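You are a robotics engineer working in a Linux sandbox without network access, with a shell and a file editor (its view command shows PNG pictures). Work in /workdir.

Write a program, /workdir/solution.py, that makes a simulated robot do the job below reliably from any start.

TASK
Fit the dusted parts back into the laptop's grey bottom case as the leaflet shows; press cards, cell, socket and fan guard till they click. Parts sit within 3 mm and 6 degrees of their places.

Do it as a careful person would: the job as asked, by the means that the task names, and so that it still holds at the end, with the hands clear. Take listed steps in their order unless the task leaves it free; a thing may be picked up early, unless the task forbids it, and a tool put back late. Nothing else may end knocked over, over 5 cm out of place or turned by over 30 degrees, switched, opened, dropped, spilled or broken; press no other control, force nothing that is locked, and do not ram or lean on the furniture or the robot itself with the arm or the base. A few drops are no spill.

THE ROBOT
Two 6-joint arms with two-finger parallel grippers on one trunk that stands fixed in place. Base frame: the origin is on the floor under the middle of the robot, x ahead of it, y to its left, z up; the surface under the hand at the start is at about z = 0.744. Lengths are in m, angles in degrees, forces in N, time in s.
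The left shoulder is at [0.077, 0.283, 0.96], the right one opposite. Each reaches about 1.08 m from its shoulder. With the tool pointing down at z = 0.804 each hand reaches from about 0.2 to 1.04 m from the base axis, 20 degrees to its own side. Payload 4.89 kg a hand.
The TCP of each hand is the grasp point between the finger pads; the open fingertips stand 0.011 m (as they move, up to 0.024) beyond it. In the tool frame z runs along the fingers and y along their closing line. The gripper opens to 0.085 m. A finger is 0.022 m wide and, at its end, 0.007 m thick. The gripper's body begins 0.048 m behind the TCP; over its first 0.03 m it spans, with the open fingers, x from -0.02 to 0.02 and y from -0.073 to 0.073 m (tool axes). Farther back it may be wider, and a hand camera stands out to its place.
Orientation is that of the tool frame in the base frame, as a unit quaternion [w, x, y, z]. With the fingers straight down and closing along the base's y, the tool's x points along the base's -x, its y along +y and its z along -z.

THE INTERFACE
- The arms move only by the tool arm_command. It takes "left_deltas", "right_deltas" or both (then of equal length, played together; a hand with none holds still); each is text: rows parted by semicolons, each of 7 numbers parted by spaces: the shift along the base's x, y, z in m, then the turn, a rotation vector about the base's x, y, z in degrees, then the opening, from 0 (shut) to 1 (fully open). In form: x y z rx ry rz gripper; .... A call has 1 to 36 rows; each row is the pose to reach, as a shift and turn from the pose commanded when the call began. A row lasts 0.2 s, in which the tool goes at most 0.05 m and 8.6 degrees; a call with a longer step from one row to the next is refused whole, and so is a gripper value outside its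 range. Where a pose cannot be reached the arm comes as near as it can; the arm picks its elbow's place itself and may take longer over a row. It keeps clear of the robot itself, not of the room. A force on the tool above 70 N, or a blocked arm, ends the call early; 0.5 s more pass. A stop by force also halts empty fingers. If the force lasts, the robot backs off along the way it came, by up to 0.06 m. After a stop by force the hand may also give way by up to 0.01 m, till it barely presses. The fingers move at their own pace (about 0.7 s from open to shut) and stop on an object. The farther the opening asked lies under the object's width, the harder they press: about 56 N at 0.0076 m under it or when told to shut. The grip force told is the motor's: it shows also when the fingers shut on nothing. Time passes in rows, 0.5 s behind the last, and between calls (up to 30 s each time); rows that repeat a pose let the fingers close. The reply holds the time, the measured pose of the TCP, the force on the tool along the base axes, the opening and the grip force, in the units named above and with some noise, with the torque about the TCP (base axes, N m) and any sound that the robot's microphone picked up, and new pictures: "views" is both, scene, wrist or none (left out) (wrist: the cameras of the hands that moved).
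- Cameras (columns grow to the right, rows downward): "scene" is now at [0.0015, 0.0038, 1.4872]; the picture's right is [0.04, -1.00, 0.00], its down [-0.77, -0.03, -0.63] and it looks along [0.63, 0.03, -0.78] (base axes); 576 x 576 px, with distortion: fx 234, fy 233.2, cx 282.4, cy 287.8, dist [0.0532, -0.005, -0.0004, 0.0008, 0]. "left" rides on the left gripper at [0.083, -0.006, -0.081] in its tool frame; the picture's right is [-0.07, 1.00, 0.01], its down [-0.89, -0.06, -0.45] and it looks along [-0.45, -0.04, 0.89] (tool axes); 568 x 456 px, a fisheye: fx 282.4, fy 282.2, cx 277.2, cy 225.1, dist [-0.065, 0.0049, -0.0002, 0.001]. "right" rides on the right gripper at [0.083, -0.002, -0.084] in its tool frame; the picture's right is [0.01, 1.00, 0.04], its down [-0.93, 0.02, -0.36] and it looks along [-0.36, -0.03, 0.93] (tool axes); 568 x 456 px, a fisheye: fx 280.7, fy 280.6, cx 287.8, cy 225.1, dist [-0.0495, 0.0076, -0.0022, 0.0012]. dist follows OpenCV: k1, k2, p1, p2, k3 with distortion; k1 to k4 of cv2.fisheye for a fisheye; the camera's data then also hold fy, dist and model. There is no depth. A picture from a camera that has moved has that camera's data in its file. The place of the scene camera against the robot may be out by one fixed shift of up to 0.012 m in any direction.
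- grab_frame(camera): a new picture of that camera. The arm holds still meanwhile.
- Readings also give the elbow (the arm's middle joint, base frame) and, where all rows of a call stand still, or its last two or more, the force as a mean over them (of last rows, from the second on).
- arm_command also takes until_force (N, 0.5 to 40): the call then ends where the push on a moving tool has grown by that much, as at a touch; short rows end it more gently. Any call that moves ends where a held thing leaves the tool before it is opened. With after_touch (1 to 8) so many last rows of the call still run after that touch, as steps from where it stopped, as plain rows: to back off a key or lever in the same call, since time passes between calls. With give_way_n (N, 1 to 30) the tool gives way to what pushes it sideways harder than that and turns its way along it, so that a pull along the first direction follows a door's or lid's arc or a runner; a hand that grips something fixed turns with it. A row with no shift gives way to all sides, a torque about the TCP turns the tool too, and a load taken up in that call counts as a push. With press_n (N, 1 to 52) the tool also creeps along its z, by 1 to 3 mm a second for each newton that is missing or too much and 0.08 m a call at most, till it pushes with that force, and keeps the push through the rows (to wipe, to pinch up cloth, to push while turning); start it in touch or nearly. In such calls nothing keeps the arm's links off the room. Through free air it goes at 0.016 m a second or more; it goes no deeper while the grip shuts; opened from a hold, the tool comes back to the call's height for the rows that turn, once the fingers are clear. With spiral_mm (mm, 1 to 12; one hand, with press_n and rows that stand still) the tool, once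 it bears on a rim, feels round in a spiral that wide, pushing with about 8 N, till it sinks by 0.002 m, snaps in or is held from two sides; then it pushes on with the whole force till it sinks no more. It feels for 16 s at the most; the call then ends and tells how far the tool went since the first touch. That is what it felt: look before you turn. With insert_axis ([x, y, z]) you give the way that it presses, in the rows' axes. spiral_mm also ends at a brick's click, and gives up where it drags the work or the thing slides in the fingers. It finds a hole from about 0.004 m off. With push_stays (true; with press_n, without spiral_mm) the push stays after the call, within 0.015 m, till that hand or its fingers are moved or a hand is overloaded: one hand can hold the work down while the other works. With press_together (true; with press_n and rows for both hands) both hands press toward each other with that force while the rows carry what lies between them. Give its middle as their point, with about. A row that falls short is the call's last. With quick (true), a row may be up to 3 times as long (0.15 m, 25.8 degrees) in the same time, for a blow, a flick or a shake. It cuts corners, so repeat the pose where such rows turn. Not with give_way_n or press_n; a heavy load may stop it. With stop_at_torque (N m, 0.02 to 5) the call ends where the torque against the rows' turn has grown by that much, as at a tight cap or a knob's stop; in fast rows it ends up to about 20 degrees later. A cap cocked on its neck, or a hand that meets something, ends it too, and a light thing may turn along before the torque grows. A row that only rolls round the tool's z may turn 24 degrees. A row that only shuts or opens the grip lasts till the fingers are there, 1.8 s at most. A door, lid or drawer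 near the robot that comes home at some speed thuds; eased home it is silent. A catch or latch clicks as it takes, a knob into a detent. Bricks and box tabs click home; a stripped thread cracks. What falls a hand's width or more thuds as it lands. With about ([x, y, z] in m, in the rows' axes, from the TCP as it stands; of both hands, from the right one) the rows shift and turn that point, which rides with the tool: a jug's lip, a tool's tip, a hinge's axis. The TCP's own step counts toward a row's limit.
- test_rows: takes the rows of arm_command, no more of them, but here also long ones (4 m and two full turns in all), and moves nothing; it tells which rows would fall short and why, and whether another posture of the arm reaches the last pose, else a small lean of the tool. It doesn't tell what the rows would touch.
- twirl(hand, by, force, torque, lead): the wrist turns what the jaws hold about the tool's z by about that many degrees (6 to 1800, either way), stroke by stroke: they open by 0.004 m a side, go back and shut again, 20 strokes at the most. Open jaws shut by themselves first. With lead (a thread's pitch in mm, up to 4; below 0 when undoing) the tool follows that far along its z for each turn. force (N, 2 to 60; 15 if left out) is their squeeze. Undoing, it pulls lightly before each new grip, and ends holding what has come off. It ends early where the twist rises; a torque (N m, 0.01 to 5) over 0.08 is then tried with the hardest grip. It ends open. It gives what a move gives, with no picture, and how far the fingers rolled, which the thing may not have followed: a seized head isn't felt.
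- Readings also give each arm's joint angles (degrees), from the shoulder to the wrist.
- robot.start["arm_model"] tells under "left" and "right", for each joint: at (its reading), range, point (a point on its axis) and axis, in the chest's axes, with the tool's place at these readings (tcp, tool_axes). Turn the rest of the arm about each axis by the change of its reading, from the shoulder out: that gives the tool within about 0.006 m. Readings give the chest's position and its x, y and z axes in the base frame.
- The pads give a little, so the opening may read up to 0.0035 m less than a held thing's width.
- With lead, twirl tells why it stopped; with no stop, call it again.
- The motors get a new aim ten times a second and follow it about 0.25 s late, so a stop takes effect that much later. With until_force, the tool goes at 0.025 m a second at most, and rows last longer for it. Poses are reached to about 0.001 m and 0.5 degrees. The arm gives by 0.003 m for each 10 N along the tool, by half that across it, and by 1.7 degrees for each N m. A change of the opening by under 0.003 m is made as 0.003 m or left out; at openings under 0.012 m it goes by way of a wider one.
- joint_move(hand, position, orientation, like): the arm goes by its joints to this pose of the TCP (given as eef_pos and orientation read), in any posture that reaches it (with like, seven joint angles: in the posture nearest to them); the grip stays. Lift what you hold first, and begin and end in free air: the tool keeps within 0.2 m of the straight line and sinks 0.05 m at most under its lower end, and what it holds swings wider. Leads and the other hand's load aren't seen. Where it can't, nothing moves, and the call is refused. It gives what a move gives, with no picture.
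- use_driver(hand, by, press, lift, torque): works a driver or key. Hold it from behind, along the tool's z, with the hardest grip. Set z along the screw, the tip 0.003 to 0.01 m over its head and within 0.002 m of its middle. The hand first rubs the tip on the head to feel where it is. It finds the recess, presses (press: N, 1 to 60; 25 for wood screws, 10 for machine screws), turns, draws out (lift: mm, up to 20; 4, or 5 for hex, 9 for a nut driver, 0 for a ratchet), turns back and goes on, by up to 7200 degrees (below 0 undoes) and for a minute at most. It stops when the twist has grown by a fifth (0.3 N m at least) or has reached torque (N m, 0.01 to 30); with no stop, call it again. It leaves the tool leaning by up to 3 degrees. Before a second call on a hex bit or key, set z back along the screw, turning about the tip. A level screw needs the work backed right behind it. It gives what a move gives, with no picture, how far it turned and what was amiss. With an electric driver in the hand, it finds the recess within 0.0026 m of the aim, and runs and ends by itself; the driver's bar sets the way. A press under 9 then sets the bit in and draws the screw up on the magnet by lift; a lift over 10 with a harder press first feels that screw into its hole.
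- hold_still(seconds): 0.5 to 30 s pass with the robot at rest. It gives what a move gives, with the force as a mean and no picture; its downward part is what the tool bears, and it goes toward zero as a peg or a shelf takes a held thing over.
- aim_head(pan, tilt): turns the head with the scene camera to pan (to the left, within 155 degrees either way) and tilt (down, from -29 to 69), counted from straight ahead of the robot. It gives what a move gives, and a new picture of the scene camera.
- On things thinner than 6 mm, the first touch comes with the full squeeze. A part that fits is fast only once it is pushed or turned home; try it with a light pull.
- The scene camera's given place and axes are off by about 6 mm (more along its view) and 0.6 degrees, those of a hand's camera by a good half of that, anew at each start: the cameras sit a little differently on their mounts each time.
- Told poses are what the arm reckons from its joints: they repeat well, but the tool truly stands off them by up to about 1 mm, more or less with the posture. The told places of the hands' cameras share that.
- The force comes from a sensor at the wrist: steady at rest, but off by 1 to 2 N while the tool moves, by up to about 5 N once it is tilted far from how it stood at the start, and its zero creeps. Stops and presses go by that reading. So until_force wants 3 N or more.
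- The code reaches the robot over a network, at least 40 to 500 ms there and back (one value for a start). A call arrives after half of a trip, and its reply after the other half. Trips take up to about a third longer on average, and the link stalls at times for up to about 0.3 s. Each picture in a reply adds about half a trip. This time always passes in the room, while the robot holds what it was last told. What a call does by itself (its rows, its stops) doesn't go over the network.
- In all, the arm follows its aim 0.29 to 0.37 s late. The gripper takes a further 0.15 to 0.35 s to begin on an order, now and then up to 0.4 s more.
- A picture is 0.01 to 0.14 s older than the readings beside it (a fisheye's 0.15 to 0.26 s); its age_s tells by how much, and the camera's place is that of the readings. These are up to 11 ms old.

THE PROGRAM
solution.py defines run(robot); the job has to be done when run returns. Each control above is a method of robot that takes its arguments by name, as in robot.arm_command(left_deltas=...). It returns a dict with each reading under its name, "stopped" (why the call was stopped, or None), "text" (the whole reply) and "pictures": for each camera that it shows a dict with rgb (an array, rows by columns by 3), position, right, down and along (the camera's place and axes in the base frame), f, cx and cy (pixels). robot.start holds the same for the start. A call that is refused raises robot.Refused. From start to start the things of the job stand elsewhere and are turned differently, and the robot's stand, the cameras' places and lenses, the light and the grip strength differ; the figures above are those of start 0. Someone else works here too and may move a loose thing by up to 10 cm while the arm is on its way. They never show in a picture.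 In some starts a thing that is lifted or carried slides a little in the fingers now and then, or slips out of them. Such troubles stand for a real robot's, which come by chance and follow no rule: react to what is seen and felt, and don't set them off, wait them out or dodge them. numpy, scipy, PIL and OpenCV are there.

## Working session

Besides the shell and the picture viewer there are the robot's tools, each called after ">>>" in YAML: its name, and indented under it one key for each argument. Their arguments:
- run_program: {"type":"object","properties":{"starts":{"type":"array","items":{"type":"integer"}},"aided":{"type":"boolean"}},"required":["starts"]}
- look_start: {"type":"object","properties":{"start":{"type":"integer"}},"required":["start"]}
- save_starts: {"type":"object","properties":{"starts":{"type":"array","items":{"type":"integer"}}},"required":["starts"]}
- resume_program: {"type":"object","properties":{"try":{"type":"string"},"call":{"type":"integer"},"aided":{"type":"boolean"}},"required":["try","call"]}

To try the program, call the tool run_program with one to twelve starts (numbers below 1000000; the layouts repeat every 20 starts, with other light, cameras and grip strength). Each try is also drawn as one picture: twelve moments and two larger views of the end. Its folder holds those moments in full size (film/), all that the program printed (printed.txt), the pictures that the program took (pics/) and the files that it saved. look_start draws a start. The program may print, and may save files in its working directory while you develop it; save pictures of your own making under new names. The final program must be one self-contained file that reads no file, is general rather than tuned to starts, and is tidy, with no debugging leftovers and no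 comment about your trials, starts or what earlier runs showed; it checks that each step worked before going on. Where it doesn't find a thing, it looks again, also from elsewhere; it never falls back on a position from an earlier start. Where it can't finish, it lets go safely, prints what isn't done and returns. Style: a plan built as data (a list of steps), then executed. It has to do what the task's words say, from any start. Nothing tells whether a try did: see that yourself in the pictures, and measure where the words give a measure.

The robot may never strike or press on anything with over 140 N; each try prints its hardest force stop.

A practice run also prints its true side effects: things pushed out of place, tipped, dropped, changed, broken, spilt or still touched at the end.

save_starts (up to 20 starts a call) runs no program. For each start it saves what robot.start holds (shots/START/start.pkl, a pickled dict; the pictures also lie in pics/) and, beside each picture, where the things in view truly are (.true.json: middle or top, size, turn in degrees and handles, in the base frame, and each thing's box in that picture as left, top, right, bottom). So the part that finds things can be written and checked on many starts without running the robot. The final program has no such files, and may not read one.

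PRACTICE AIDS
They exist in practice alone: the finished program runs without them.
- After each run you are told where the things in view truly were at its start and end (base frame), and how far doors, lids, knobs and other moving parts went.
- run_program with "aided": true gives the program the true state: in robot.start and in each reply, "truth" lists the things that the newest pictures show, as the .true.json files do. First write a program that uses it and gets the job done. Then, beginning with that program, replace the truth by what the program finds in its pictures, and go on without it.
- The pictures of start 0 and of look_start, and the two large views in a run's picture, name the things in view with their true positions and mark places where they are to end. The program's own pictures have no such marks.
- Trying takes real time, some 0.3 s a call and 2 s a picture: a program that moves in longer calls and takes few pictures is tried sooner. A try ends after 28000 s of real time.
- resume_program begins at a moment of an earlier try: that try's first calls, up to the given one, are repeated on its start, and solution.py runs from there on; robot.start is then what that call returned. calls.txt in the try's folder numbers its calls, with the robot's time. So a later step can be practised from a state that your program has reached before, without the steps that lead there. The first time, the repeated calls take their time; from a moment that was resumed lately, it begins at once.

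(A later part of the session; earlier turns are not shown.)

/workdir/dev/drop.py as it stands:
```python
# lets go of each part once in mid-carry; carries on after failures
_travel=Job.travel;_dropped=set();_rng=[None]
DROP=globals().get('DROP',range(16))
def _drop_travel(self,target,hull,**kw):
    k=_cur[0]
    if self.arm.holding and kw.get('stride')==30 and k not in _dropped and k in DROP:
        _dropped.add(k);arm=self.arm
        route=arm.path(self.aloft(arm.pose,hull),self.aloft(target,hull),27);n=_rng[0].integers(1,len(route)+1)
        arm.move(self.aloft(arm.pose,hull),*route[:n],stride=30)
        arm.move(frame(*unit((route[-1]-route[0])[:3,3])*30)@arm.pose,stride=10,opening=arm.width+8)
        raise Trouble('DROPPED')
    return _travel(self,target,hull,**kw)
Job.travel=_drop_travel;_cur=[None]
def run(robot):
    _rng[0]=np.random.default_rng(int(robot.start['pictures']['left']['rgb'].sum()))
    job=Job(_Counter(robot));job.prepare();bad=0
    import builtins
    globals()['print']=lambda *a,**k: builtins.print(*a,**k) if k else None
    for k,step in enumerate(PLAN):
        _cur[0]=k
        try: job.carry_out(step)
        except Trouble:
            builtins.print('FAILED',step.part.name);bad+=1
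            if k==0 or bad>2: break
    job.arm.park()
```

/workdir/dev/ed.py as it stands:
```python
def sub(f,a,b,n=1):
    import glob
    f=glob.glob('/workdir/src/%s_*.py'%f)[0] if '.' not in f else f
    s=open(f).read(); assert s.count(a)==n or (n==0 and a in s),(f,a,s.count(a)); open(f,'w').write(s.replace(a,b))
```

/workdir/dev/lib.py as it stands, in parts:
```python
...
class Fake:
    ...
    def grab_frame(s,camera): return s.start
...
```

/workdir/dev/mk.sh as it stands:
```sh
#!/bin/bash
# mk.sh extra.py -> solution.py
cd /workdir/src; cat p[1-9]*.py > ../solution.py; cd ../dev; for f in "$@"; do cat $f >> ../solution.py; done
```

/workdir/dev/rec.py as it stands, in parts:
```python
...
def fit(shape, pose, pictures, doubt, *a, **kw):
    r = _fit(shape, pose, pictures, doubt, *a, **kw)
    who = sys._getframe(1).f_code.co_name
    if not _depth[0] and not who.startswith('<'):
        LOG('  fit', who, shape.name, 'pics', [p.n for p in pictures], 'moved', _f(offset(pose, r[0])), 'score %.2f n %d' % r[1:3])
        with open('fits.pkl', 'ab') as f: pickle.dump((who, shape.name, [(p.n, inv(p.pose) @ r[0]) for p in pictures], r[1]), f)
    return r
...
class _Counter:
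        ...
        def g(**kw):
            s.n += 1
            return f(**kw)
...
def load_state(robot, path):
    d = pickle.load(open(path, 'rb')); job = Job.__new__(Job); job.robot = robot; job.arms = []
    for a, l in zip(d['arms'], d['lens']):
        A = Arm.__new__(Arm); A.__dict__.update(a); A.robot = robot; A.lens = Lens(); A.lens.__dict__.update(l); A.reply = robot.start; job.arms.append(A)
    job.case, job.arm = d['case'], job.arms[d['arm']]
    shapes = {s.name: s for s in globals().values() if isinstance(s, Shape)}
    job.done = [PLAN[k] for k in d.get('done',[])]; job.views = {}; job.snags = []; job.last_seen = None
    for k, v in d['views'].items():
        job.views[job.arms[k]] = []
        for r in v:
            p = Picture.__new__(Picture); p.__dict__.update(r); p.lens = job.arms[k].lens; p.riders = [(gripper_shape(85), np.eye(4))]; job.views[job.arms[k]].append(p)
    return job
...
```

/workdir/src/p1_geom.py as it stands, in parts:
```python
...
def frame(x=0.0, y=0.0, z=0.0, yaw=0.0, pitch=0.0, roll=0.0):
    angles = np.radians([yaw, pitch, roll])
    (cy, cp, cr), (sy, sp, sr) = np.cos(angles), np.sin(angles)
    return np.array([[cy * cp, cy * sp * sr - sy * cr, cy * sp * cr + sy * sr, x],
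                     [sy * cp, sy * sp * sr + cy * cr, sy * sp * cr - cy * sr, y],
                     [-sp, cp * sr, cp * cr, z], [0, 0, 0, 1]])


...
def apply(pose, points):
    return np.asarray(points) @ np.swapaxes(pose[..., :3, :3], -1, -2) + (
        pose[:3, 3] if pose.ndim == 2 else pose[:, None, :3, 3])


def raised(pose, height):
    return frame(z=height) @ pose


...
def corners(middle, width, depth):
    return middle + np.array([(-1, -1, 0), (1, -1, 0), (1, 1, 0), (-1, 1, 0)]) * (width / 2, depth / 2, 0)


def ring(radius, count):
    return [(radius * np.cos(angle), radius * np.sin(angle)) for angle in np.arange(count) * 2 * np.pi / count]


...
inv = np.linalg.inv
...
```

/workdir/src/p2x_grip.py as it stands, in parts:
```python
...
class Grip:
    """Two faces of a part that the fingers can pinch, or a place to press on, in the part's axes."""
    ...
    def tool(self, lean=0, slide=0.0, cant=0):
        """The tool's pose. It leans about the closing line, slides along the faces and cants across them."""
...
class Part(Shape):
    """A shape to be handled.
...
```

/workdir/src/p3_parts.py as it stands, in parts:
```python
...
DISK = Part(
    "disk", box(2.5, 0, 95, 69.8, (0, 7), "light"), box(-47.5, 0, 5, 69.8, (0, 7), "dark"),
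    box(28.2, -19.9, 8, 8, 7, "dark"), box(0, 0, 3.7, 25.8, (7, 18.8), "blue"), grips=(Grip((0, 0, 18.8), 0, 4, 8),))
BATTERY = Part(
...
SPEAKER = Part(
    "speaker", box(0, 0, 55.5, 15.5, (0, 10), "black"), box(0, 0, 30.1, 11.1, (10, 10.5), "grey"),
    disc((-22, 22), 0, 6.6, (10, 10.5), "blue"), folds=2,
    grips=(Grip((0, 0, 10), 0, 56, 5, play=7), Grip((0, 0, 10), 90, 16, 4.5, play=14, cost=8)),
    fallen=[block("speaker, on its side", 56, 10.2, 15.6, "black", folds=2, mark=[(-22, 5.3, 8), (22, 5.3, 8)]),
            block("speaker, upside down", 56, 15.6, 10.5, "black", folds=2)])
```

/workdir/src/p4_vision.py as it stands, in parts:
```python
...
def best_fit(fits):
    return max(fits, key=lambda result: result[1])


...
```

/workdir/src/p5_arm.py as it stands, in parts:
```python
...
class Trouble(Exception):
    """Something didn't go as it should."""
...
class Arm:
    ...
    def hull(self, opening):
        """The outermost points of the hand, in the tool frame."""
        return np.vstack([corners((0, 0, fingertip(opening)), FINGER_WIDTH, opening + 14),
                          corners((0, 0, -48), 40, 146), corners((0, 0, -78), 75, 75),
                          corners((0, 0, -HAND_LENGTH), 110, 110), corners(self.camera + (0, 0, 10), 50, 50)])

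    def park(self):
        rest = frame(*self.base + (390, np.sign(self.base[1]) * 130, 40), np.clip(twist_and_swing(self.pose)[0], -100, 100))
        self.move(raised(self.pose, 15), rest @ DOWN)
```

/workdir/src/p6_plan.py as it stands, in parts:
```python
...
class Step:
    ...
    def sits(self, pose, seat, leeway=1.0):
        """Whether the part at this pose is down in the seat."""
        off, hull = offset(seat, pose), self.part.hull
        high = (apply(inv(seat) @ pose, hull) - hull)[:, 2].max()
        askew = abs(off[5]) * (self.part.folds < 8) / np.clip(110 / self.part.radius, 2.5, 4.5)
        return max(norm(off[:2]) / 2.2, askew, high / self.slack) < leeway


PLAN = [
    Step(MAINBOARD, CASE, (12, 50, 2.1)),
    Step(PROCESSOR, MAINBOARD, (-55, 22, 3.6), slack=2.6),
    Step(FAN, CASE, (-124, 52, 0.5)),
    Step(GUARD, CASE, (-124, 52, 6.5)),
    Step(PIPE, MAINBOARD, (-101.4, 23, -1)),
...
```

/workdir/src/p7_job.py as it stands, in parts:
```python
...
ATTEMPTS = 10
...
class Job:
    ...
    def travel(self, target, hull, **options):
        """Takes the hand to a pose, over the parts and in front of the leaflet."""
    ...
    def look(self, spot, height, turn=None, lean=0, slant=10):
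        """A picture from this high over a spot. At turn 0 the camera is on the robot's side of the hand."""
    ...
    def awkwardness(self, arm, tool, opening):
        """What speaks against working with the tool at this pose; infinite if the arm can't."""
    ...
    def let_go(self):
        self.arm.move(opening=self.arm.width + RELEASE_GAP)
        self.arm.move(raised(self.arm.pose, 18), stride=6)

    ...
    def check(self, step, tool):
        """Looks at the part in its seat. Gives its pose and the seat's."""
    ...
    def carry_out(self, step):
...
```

>>> resume_program:
  try: "028_start19"
  call: 177
  aided: true

```text
start 19: the program ran to its end; ended at 416 s after 34 calls; force stops 0; side effects: none; picture: runs/030_start19/film.png
truly, at the start (base frame, m): dusted mainboard middle [0.954, 0.226, 0.768], turned -98.0 degrees; laptop processor middle [0.646, 0.071, 0.763], turned -113.0 degrees; copper heat pipe middle [0.779, 0.208, 0.759], turned 73.0 degrees; laptop fan middle [0.704, 0.303, 0.758], turned -174.0 degrees; laptop battery middle [0.846, -0.396, 0.759], turned 91.0 degrees; laptop disk middle [0.749, -0.322, 0.766], turned 104.0 degrees; laptop speaker middle [0.67, -0.317, 0.758], turned -135.0 degrees; laptop speaker middle [0.636, -0.428, 0.758], turned -20.0 degrees; port board middle [0.726, -0.439, 0.765], turned 176.0 degrees; steel fan guard middle [0.683, 0.205, 0.762], turned 92.0 degrees; laptop memory card middle [0.634, -0.009, 0.762], turned -96.0 degrees; laptop memory card middle [0.63, -0.103, 0.762], turned -123.0 degrees; wireless card middle [0.614, -0.186, 0.762], turned -90.0 degrees; flash card middle [0.614, -0.242, 0.762], turned -120.0 degrees; clock cell middle [0.656, 0.131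, 0.762], turned -93.0 degrees; charging socket middle [0.579, -0.425, 0.759], turned 69.0 degrees
truly, at the end (base frame, m): dusted mainboard middle [0.85, -0.104, 0.767], turned -97.0 degrees; laptop processor middle [0.879, -0.052, 0.765], turned -97.0 degrees; copper heat pipe middle [0.886, -0.005, 0.765], turned -98.0 degrees; laptop fan middle [0.87, 0.03, 0.763], turned -97.0 degrees; laptop battery middle [0.846, -0.396, 0.759], turned 91.0 degrees; laptop disk middle [0.749, -0.322, 0.766], turned 104.0 degrees; laptop speaker middle [0.67, -0.317, 0.758], turned -135.0 degrees; laptop speaker middle [0.636, -0.428, 0.758], turned -20.0 degrees; port board middle [0.726, -0.439, 0.765], turned 176.0 degrees; steel fan guard middle [0.87, 0.03, 0.766], turned 83.0 degrees; laptop memory card middle [0.634, -0.009, 0.762], turned -96.0 degrees; laptop memory card middle [0.63, -0.103, 0.762], turned -123.0 degrees; wireless card middle [0.614, -0.186, 0.762], turned -90.0 degrees; flash card middle [0.614, -0.242, 0.762], turned -120.0 degrees; clock cell middle [0.656, 0.131, 0.762], turned -93.0 degrees; charging socket middle [0.579, -0.425, 0.759], turned 69.0 degrees
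z810 w62: 0.0 1.0 | z809 w62: 0.0 1.0 | z794 w62: 0.0 0.0 | z784 w62: 0.0 1.0 | z783 w66: 0.0 0.0 | z801 w66: 0.0 0.0 | z802 w85: 0.0 0.0 | z801 w85: 0.0 0.0 |
```

```bash
cd /workdir/dev; python - <<'E'
from ed import sub
sub('p3','90, 62, 5, play=4, cost=8)','90, 62, 5, play=4, cost=22)')
sub('p3','''    grips=(Grip((-32, -30, 12.4), 90, 26, 7.5), Grip((-32, -30, 12.4), 0, 18, 5, cost=8)))''','''    grips=(Grip(HEAT_SINK, 90, 26, 7.5), Grip(HEAT_SINK, 0, 18, 5, cost=8)))''')
sub('p3','''
MAINBOARD = Part(''','''
HEAT_SINK = (-32, -30, 12.4)
MAINBOARD = Part(''')
sub('p6','''    slack: float = 3.2      # if it stands higher than this, it has come down on a pin or a bracket
''','''    slack: float = 3.2      # if it stands higher than this, it has come down on a pin or a bracket
    loose: bool = False     # whether it lies open to the end, with nothing to keep it there
''')
for a in ('(-101.4, 23, -1)','(137, 36, 2.1)','(105, -50, 0)','(-54, -49, 0)','(-112, -97, 0.6)','(112, -99, 0.6)'): sub('p6',a+')',a+', loose=True)')
sub('p7','''        self.done = []
''','''        self.done = []
        self.board_lifted = False
''')
sub('p7','''    def seat(self, step, pictures, covers=()):
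        """Where the part belongs, by pictures of its host. The case may have slid since it was last seen."""
        known = self.case @ step.in_case @ inv(frame(*step.seat))
        covers = [*covers, *((other.part, self.case @ other.in_case) for other in self.done if other.part is not step.host)]
''','''    def fitted_besides(self, shape):
        return [(step.part, self.case @ step.in_case) for step in self.done if step.part is not shape]

    def seat(self, step, pictures, covers=()):
        """Where the part belongs, by pictures of its host. The case may have slid since it was last seen."""
        known = self.case @ step.in_case @ inv(frame(*step.seat))
        covers = [*covers, *self.fitted_besides(step.host)]
''')
sub('p7','''        if score < 0.3:
            raise Trouble(f"the {step.host.name} isn't where it was")
''','''        if score < 0.45 and step.host is MAINBOARD:
            lifted, better, _ = best_fit(fit(MAINBOARD, raised(known, height), pictures, (3, 3, 3, 2, 2, 1.5), 8, covers)
                                         for height in (0, 3, 6))
            if better > score + 0.08:
                seen, score, self.board_lifted = lifted, better, not PLAN[0].sits(lifted, known)
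        if score < 0.3:
            raise Trouble(f"the {step.host.name} isn't where it was")
''')
sub('p7','''    def press(self, part, pose):
        """Pushes down on the part, harder bit by bit, till it clicks."""
        options = []
        for arm, grip, flip, lean in itertools.product(self.arms, part.press, (0, 180), range(-20, 21, 4)):
''','''    def touch(self, places, pose):
        """Sets the fingertips down on a part, at the one of its places that is easiest to reach."""
        options = []
        for arm, grip, flip, lean in itertools.product(self.arms, places, (0, 180), range(-20, 21, 4)):
''')
sub('p7','''        arm.move(raised(goal, -3), stride=2, until_force=4)
        pushed = np.zeros(3)
''','''        arm.move(raised(goal, -9), stride=2, until_force=4)

    def bed_board(self):
        """Rubs the mainboard back down over its pins if it has been seen to stand on one."""
        if self.board_lifted:
            self.board_lifted = False
            self.touch([Grip(HEAT_SINK, 90)], raised(self.case @ PLAN[0].in_case, 6))
            circles = ring(2, 8) + ring(3.5, 12) + [(0, 0)]
            self.arm.move(*(frame(*shift) @ self.arm.pose for shift in circles), press_n=7)
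            self.arm.move(raised(self.arm.pose, 18), stride=6)

    def press(self, part, pose):
        """Pushes down on the part, harder bit by bit, till it clicks."""
        self.touch(part.press, pose)
        arm, pushed = self.arm, np.zeros(3)
''')
sub('p7','''        self.last_seen, self.snags = None, []
        for _ in range(ATTEMPTS):
            try:
''','''        self.last_seen, self.snags = None, []
        if step in self.done:
            self.done.remove(step)
            self.last_seen = self.case @ step.in_case
        for _ in range(ATTEMPTS):
            try:
                self.bed_board()
''')
sub('p7','''couldn't be fitted")

''','''couldn't be fitted")

    def review(self):
        """Looks over the finished case. Gives the steps whose parts no longer seem to sit right."""
        pictures = [self.look(spot, 180, 0) for spot in apply(self.case, corners((0, -10, 0), 200, 110))]
        doubtful = []
        for step in (step for step in PLAN if step.loose):
            seat = self.seat(step, pictures)
            pose, score, _ = fit(step.part, seat, pictures, (3, 3, 3, 3, 3, 4), 7, self.fitted_besides(step.part))
            if score < 0.35 or not step.sits(pose, seat, 1.2):
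                doubtful.append(step)
        self.bed_board()
        return doubtful

''')
sub('p7','''            job.carry_out(step)
    except''','''            job.carry_out(step)
        for step in job.review():
            job.carry_out(step)
    except''')
E
grep "STATE 15 " ../runs/028_start19/log.txt
cat > x.py <<'E'
def run(robot):
    job=load_state(_Counter(robot),'/workdir/runs/028_start19/state_15.pkl');job.board_lifted=False
    def tell(tag):
        t=robot.grab_frame(camera='scene').get('truth');t=t['things'] if isinstance(t,dict) else t
        print(tag,*['%.0f/%.1f'%(x['tilt'],x['centre'][2]*1000) for x in t if 'mainboard' in x['name'] or 'pipe' in x['name']],end=' | ')
    print([s.part.name for s in job.review()])
    def upset(step,g,lift,move):
        arm=job.arm;P=job.case@step.in_case
        T=min((P@g.tool(l)@frame(yaw=f) for f in(0,180) for l in (0,-8,8)),key=lambda T:job.awkwardness(arm,T,30));job.travel(raised(T,14),arm.hull(g.width+6),opening=g.width+6,rest=3)
        arm.move(T,stride=2,until_force=4);arm.move(opening=g.width-7);arm.move(P@lift@inv(P)@T,stride=2);arm.move(P@move@lift@inv(P)@T,stride=2);job.let_go()
    for lift,move in ((frame(-87)@frame(pitch=-2.8)@frame(87),frame(-70)@frame(yaw=.8)@frame(70)),(frame(0,47)@frame(roll=-5)@frame(0,-47),frame(0,30)@frame(yaw=1)@frame(0,-30))):
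        upset(PLAN[0],Grip(HEAT_SINK,90,26,5.5),lift,move);tell('upset');r=job.review();tell('reviewed');print([s.part.name for s in r])
    upset(PLAN[12],DISK.grips[0],frame(z=8),frame(-3,3));upset(PLAN[15],SPEAKER.grips[0],frame(z=18),frame(0,-50))
    r=job.review();print([s.part.name for s in r])
    for s in r+[PLAN[4],PLAN[11],PLAN[13],PLAN[14]]: job.carry_out(s)
    job.arm.park()
E
sed -i 's/job.snags = \[\]; job.last_seen = None/job.snags = []; job.last_seen = None; job.board_lifted = False/' rec.py; ./mk.sh rec.py x.py
```

```text
 STATE 15 call 550
```

>>> resume_program:
  try: "028_start19"
  call: 550
  aided: true

```text
start 19: the program ran to its end; ended at 1331 s after 131 calls; force stops 0; side effects: none; picture: runs/031_start19/film.png
truly, at the start (base frame, m): dusted mainboard middle [0.954, 0.226, 0.768], turned -98.0 degrees; laptop processor middle [0.646, 0.071, 0.763], turned -113.0 degrees; copper heat pipe middle [0.779, 0.208, 0.759], turned 73.0 degrees; laptop fan middle [0.704, 0.303, 0.758], turned -174.0 degrees; laptop battery middle [0.846, -0.396, 0.759], turned 91.0 degrees; laptop disk middle [0.749, -0.322, 0.766], turned 104.0 degrees; laptop speaker middle [0.67, -0.317, 0.758], turned -135.0 degrees; laptop speaker middle [0.636, -0.428, 0.758], turned -20.0 degrees; port board middle [0.726, -0.439, 0.765], turned 176.0 degrees; steel fan guard middle [0.683, 0.205, 0.762], turned 92.0 degrees; laptop memory card middle [0.634, -0.009, 0.762], turned -96.0 degrees; laptop memory card middle [0.63, -0.103, 0.762], turned -123.0 degrees; wireless card middle [0.614, -0.186, 0.762], turned -90.0 degrees; flash card middle [0.614, -0.242, 0.762], turned -120.0 degrees; clock cell middle [0.656, 0.131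, 0.762], turned -93.0 degrees; charging socket middle [0.579, -0.425, 0.759], turned 69.0 degrees
truly, at the end (base frame, m): dusted mainboard middle [0.852, -0.104, 0.767], turned -97.0 degrees; laptop processor middle [0.88, -0.052, 0.765], turned -96.0 degrees; copper heat pipe middle [0.887, -0.006, 0.765], turned -97.0 degrees; laptop fan middle [0.871, 0.03, 0.763], turned -97.0 degrees; laptop battery middle [0.761, -0.026, 0.764], turned -97.0 degrees; laptop disk middle [0.741, -0.185, 0.767], turned -97.0 degrees; laptop speaker middle [0.692, -0.186, 0.763], turned -97.0 degrees; laptop speaker middle [0.721, 0.036, 0.763], turned -97.0 degrees; port board middle [0.823, -0.227, 0.764], turned -97.0 degrees; steel fan guard middle [0.871, 0.03, 0.766], turned 83.0 degrees; laptop memory card middle [0.881, -0.13, 0.765], turned -97.0 degrees; laptop memory card middle [0.825, -0.123, 0.765], turned -97.0 degrees; wireless card middle [0.829, -0.029, 0.765], turned -97.0 degrees; flash card middle [0.818, -0.179, 0.765], turned -97.0 degrees; clock cell middle [0.878, -0.187, 0.764], turned -101.0 degrees; charging socket middle [0.879, -0.238, 0.764], turned -97.0 degrees
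['speaker']
upset 0/767.0 0/765.0 | reviewed 0/767.0 0/765.0 | []
upset 0/767.0 0/765.0 | reviewed 0/767.0 0/765.0 | []
['disk', 'speaker']
```

```bash
cd /workdir/dev; grep 'fit review' ../runs/031*/log.txt | sed -e 's/pics.*moved//' | cut -c14-100 | sed -n '1,12p;19,24p'; python lg.py 031 | sed 's/.*revi[^ ]* //' | cut -c1-600; grep -B1 -A6 "opening': 19" ../runs/031*/log.txt | head -8 | sed -e 's/ | .* F / F/' | cut -c1-150
```

```text
heat pipe  0.35 0.14 0.62 0.40 0.19 -0.03 score 0.66 n 416
port board  0.17 0.39 1.22 -0.43 -0.31 -0.21 score 0.69 n 608
disk  -0.24 0.39 1.18 -0.25 -0.14 0.15 score 0.87 n 410
battery  -0.45 -0.31 0.95 0.67 -0.56 -0.32 score 0.68 n 386
speaker  0.58 0.62 3.26 0.14 -1.30 0.20 score 0.78 n 174
speaker  0.34 0.57 1.64 0.22 -0.69 -0.54 score 0.67 n 298
heat pipe  -0.52 -0.09 0.40 0.52 -0.15 -0.13 score 0.69 n 403
port board  0.08 0.43 1.08 -0.35 0.22 -0.21 score 0.69 n 607
disk  -0.27 0.36 1.05 -0.14 -0.14 0.18 score 0.87 n 409
battery  -0.44 -0.36 0.94 0.02 -0.54 -0.23 score 0.67 n 384
speaker  0.47 0.71 2.98 0.16 -0.69 0.21 score 0.77 n 174
speaker  0.41 0.46 1.60 0.12 -1.08 -0.61 score 0.61 n 296
heat pipe  0.57 -0.33 0.60 0.38 0.01 -0.00 score 0.70 n 399
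port board  0.00 0.40 1.27 -0.44 0.29 -0.17 score 0.68 n 607
disk  -3.19 2.40 6.23 3.73 2.95 0.30 score 0.85 n 409
battery  -0.50 -0.23 0.53 1.13 -0.47 -0.21 score 0.68 n 384
speaker  0.60 0.49 2.84 0.41 -1.12 0.23 score 0.78 n 174
speaker  -0.73 -4.55 2.85 1.65 -0.60 0.12 score 0.26 n 283
== 031_start19 6 fitted 1291 s
-4.5 2.9)s26 see#16 81/52 r w4 v0.7 chec#22(0.3 0.2 0.5) t=1258
speaker : see#24 77/76 r w56 v0.9 chec#30(-0.3 0.6 0.7 r3,0,-0) t=1297
heat pi : see#32 51/51 t=1304
port bo : see#34 70/23 t=1312
battery : see#36 72/22 t=1319
speaker : see#38 67/67 t=1326
   mv t1104 r {'until_force': 4} z 789.3 err 0.52 0.48 -0.20 F[0.5 0.3 0. ] w 32.4 g 0  
   mv t1106 r {'opening': 19} z 789.3 err -0.10 0.00 0.00 F[ 0.3 -0.5  0.6] w 25.9 g 25  
   mv t1107 r {} z 792.2 err 0.43 0.02 0.05 F[0.5 1.4 0. ] w 25.9 g 25  
   mv t1108 r {} z 792.3 err -0.22 0.59 0.15 F[ 0.6  3.7 -0.8] w 25.9 g 25  
   mv t1110 r {'opening': 29.9} z 792.2 err 0.00 -1.50 -0.10 F[ 0.   0.4 -0.8] w 29.9 g 0  
   mv t1112 r {} z 809.7 err 0.00 0.30 -0.50 F[ 0.5 -0.4 -0.9] w 30.2 g 0  
  fit seat mainboard pics [4, 5, 6, 7] moved 0.56 -0.15 0.03 -0.00 -0.00 -0.21 score 0.64 n 1255
  fit review heat pipe pics [4, 5, 6, 7] moved -0.52 -0.09 0.40 0.52 -0.15 -0.13 score 0.69 n 403
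```

```bash
cd /workdir/dev; python - <<'E'
from ed import sub
sub('p7','step.sits(pose, seat, 1.2)','step.sits(pose, seat, 1.35)')
s=open('x.py').read();a=s.index('    for lift,move in')
s=s[:a].replace("    print([s.part.name for s in job.review()])\n","")+'''    for lift,move in ((frame(-87)@frame(pitch=-5)@frame(87),frame(-70)@frame(yaw=1.5)@frame(70)),(frame(0,47)@frame(roll=-7)@frame(0,-47),frame(0,30)@frame(yaw=2.5)@frame(0,-30)),(frame(z=9),frame(2,1))):
        upset(PLAN[0],Grip(HEAT_SINK,90,26,5.5),lift,move);tell('upset');r=job.review();tell('reviewed');print([s.part.name for s in r])
    job.arm.park()
'''
open('x.py','w').write(s)
E
./mk.sh rec.py x.py
```

```text
(no output)
```

>>> resume_program:
  try: "028_start19"
  call: 550
  aided: true

```text
start 19: the program ran to its end; ended at 1184 s after 52 calls; force stops 0; side effects: none; picture: runs/032_start19/film.png
truly, at the start (base frame, m): dusted mainboard middle [0.954, 0.226, 0.768], turned -98.0 degrees; laptop processor middle [0.646, 0.071, 0.763], turned -113.0 degrees; copper heat pipe middle [0.779, 0.208, 0.759], turned 73.0 degrees; laptop fan middle [0.704, 0.303, 0.758], turned -174.0 degrees; laptop battery middle [0.846, -0.396, 0.759], turned 91.0 degrees; laptop disk middle [0.749, -0.322, 0.766], turned 104.0 degrees; laptop speaker middle [0.67, -0.317, 0.758], turned -135.0 degrees; laptop speaker middle [0.636, -0.428, 0.758], turned -20.0 degrees; port board middle [0.726, -0.439, 0.765], turned 176.0 degrees; steel fan guard middle [0.683, 0.205, 0.762], turned 92.0 degrees; laptop memory card middle [0.634, -0.009, 0.762], turned -96.0 degrees; laptop memory card middle [0.63, -0.103, 0.762], turned -123.0 degrees; wireless card middle [0.614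, -0.186, 0.762], turned -90.0 degrees; flash card middle [0.614, -0.242, 0.762], turned -120.0 degrees; clock cell middle [0.656, 0.131, 0.762], turned -93.0 degrees; charging socket middle [0.579, -0.425, 0.759], turned 69.0 degrees
truly, at the end (base frame, m): dusted mainboard middle [0.851, -0.105, 0.767], turned -97.0 degrees; laptop processor middle [0.879, -0.053, 0.765], turned -97.0 degrees; copper heat pipe middle [0.887, -0.006, 0.765], turned -98.0 degrees; laptop fan middle [0.87, 0.03, 0.763], turned -97.0 degrees; laptop battery middle [0.761, -0.027, 0.764], turned -97.0 degrees; laptop disk middle [0.741, -0.185, 0.767], turned -97.0 degrees; laptop speaker middle [0.692, -0.187, 0.763], turned -97.0 degrees; laptop speaker middle [0.721, 0.036, 0.763], turned -97.0 degrees; port board middle [0.823, -0.228, 0.764], turned -97.0 degrees; steel fan guard middle [0.87, 0.03, 0.766], turned 83.0 degrees; laptop memory card middle [0.88, -0.131, 0.765], turned -97.0 degrees; laptop memory card middle [0.824, -0.124, 0.765], turned -97.0 degrees; wireless card middle [0.828, -0.03, 0.765], turned -97.0 degrees; flash card middle [0.818, -0.181, 0.765], turned -96.0 degrees; clock cell middle [0.878, -0.188, 0.764], turned -101.0 degrees; charging socket middle [0.879, -0.238, 0.764], turned -97.0 degrees
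upset 0/767.0 0/765.0 | reviewed 0/767.0 0/765.0 | []
upset 0/767.0 0/765.0 | reviewed 0/767.0 0/765.0 | []
upset 0/767.0 0/765.0 | reviewed 0/767.0 0/765.0 | []
```

```bash
cd /workdir/dev; grep -A4 "opening': 19" ../runs/032*/log.txt | sed -e 's/ | .* F / F/' | cut -c6-130; cp ../runs/028_start19/log.txt /tmp/l.txt; grep "STATE 4 " /tmp/l.txt
```

```text
 t1091 r {'opening': 19} z 790.3 err 0.30 1.10 0.20 F[-0.5  0.   2.6] w 25.9 g 25  
 t1093 r {} z 793.8 err 0.18 -0.13 -0.37 F[ 0.4  1.1 -0.5] w 25.9 g 25  
 t1094 r {} z 793.9 err -0.15 0.85 -0.27 F[ 1.7  5.2 -2.1] w 25.9 g 25  
 t1096 r {'opening': 29.9} z 793.8 err -0.20 -0.40 -0.10 F[ 0.4  0.  -1.2] w 29.9 g 0  
 t1097 r {} z 811.9 err -0.10 -0.90 0.10 F[ 0.   0.2 -1.3] w 30.2 g 0  

 t1123 r {'opening': 19} z 789.9 err -0.30 0.00 0.10 F[ 0.8 -0.4 -0.4] w 25.9 g 25  
 t1125 r {} z 798.3 err -0.27 0.04 -0.35 F[ 1.  -1.2 -1. ] w 25.9 g 25  
 t1127 r {} z 798.7 err 0.46 1.61 0.05 F[ 1.9  3.6 -1. ] w 26.3 g 25  
 t1129 r {'opening': 30.3} z 798.6 err 0.10 0.10 -0.10 F[ 0.8 -0.8 -1. ] w 30.2 g 0  
 t1130 r {} z 816.5 err -0.20 -2.00 -0.10 F[ 0.7 -1.  -1.5] w 30.2 g 0  

 t1156 r {'opening': 19} z 789.7 err -0.10 0.20 0.30 F[ 0.5 -0.1 -0.2] w 25.9 g 25  
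 t1158 r {} z 798.0 err -0.01 0.09 -0.50 F[ 0.4 -0.3 -2.5] w 25.9 g 25  
 t1159 r {} z 799.1 err 0.04 -0.11 0.60 F[ 0.2  0.4 -2.7] w 25.9 g 25  
 t1161 r {'opening': 29.9} z 799.1 err 0.10 0.00 0.00 F[ 0.5 -0.5 -1.6] w 29.9 g 0  
 t1163 r {} z 816.5 err 0.20 0.20 -0.60 F[ 0.3 -0.2 -1.5] w 29.9 g 0  
 STATE 4 call 203
```

```bash
cd /workdir/dev; cat > x.py <<'E'
def run(robot):
    job=load_state(_Counter(robot),'/workdir/runs/028_start19/state_4.pkl')
    def tell(tag):
        t=robot.grab_frame(camera=job.arm.side).get('truth');t=t['things'] if isinstance(t,dict) else t
        print(tag,*['%.0f/%.1f'%(x['tilt'],x['centre'][2]*1000) for x in t if 'mainboard' in x['name'] or 'pipe' in x['name']],end=' | ')
    tell('before');T=inv(job.case@PLAN[4].in_case)@raised(job.arm.pose,-18)
    job.check(PLAN[4],T);print(job.board_lifted);job.bed_board();tell('after');job.check(PLAN[4],T);print(job.board_lifted)
E
./mk.sh rec.py x.py
```

```text
(no output)
```

>>> resume_program:
  try: "028_start19"
  call: 203
  aided: true

```text
start 19: the program ran to its end; ended at 438 s after 14 calls; force stops 0; side effects: none; picture: runs/033_start19/film.png
truly, at the start (base frame, m): dusted mainboard middle [0.954, 0.226, 0.768], turned -98.0 degrees; laptop processor middle [0.646, 0.071, 0.763], turned -113.0 degrees; copper heat pipe middle [0.779, 0.208, 0.759], turned 73.0 degrees; laptop fan middle [0.704, 0.303, 0.758], turned -174.0 degrees; laptop battery middle [0.846, -0.396, 0.759], turned 91.0 degrees; laptop disk middle [0.749, -0.322, 0.766], turned 104.0 degrees; laptop speaker middle [0.67, -0.317, 0.758], turned -135.0 degrees; laptop speaker middle [0.636, -0.428, 0.758], turned -20.0 degrees; port board middle [0.726, -0.439, 0.765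], turned 176.0 degrees; steel fan guard middle [0.683, 0.205, 0.762], turned 92.0 degrees; laptop memory card middle [0.634, -0.009, 0.762], turned -96.0 degrees; laptop memory card middle [0.63, -0.103, 0.762], turned -123.0 degrees; wireless card middle [0.614, -0.186, 0.762], turned -90.0 degrees; flash card middle [0.614, -0.242, 0.762], turned -120.0 degrees; clock cell middle [0.656, 0.131, 0.762], turned -93.0 degrees; charging socket middle [0.579, -0.425, 0.759], turned 69.0 degrees
truly, at the end (base frame, m): dusted mainboard middle [0.852, -0.103, 0.767], turned -97.0 degrees; laptop processor middle [0.88, -0.052, 0.765], turned -98.0 degrees; copper heat pipe middle [0.888, -0.005, 0.765], turned -98.0 degrees; laptop fan middle [0.87, 0.031, 0.763], turned -97.0 degrees; laptop battery middle [0.846, -0.396, 0.759], turned 91.0 degrees; laptop disk middle [0.749, -0.322, 0.766], turned 104.0 degrees; laptop speaker middle [0.67, -0.317, 0.758], turned -135.0 degrees; laptop speaker middle [0.636, -0.428, 0.758], turned -20.0 degrees; port board middle [0.726, -0.439, 0.765], turned 176.0 degrees; steel fan guard middle [0.87, 0.031, 0.766], turned 83.0 degrees; laptop memory card middle [0.634, -0.009, 0.762], turned -96.0 degrees; laptop memory card middle [0.63, -0.103, 0.762], turned -123.0 degrees; wireless card middle [0.614, -0.186, 0.762], turned -90.0 degrees; flash card middle [0.614, -0.242, 0.762], turned -120.0 degrees; clock cell middle [0.656, 0.131, 0.762], turned -93.0 degrees; charging socket middle [0.579, -0.425, 0.759], turned 69.0 degrees
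before 2/771.0 1/766.0 | True
after 0/767.0 0/765.0 | False
```

```bash
cd /workdir/dev; python - <<'E'
from ed import sub
sub('p3','Grip((0, 0, 18.8), 0, 4, 8)','Grip((0, 0, 18.8), 0, 4, 9.5)')
sub('drop.py','''    job.arm.park()''','''    if not bad:
        for step in job.review(): builtins.print('review',step.part.name);job.carry_out(step)
    job.arm.park()''')
E
./mk.sh rec.py drop.py
```

```text
(no output)
```

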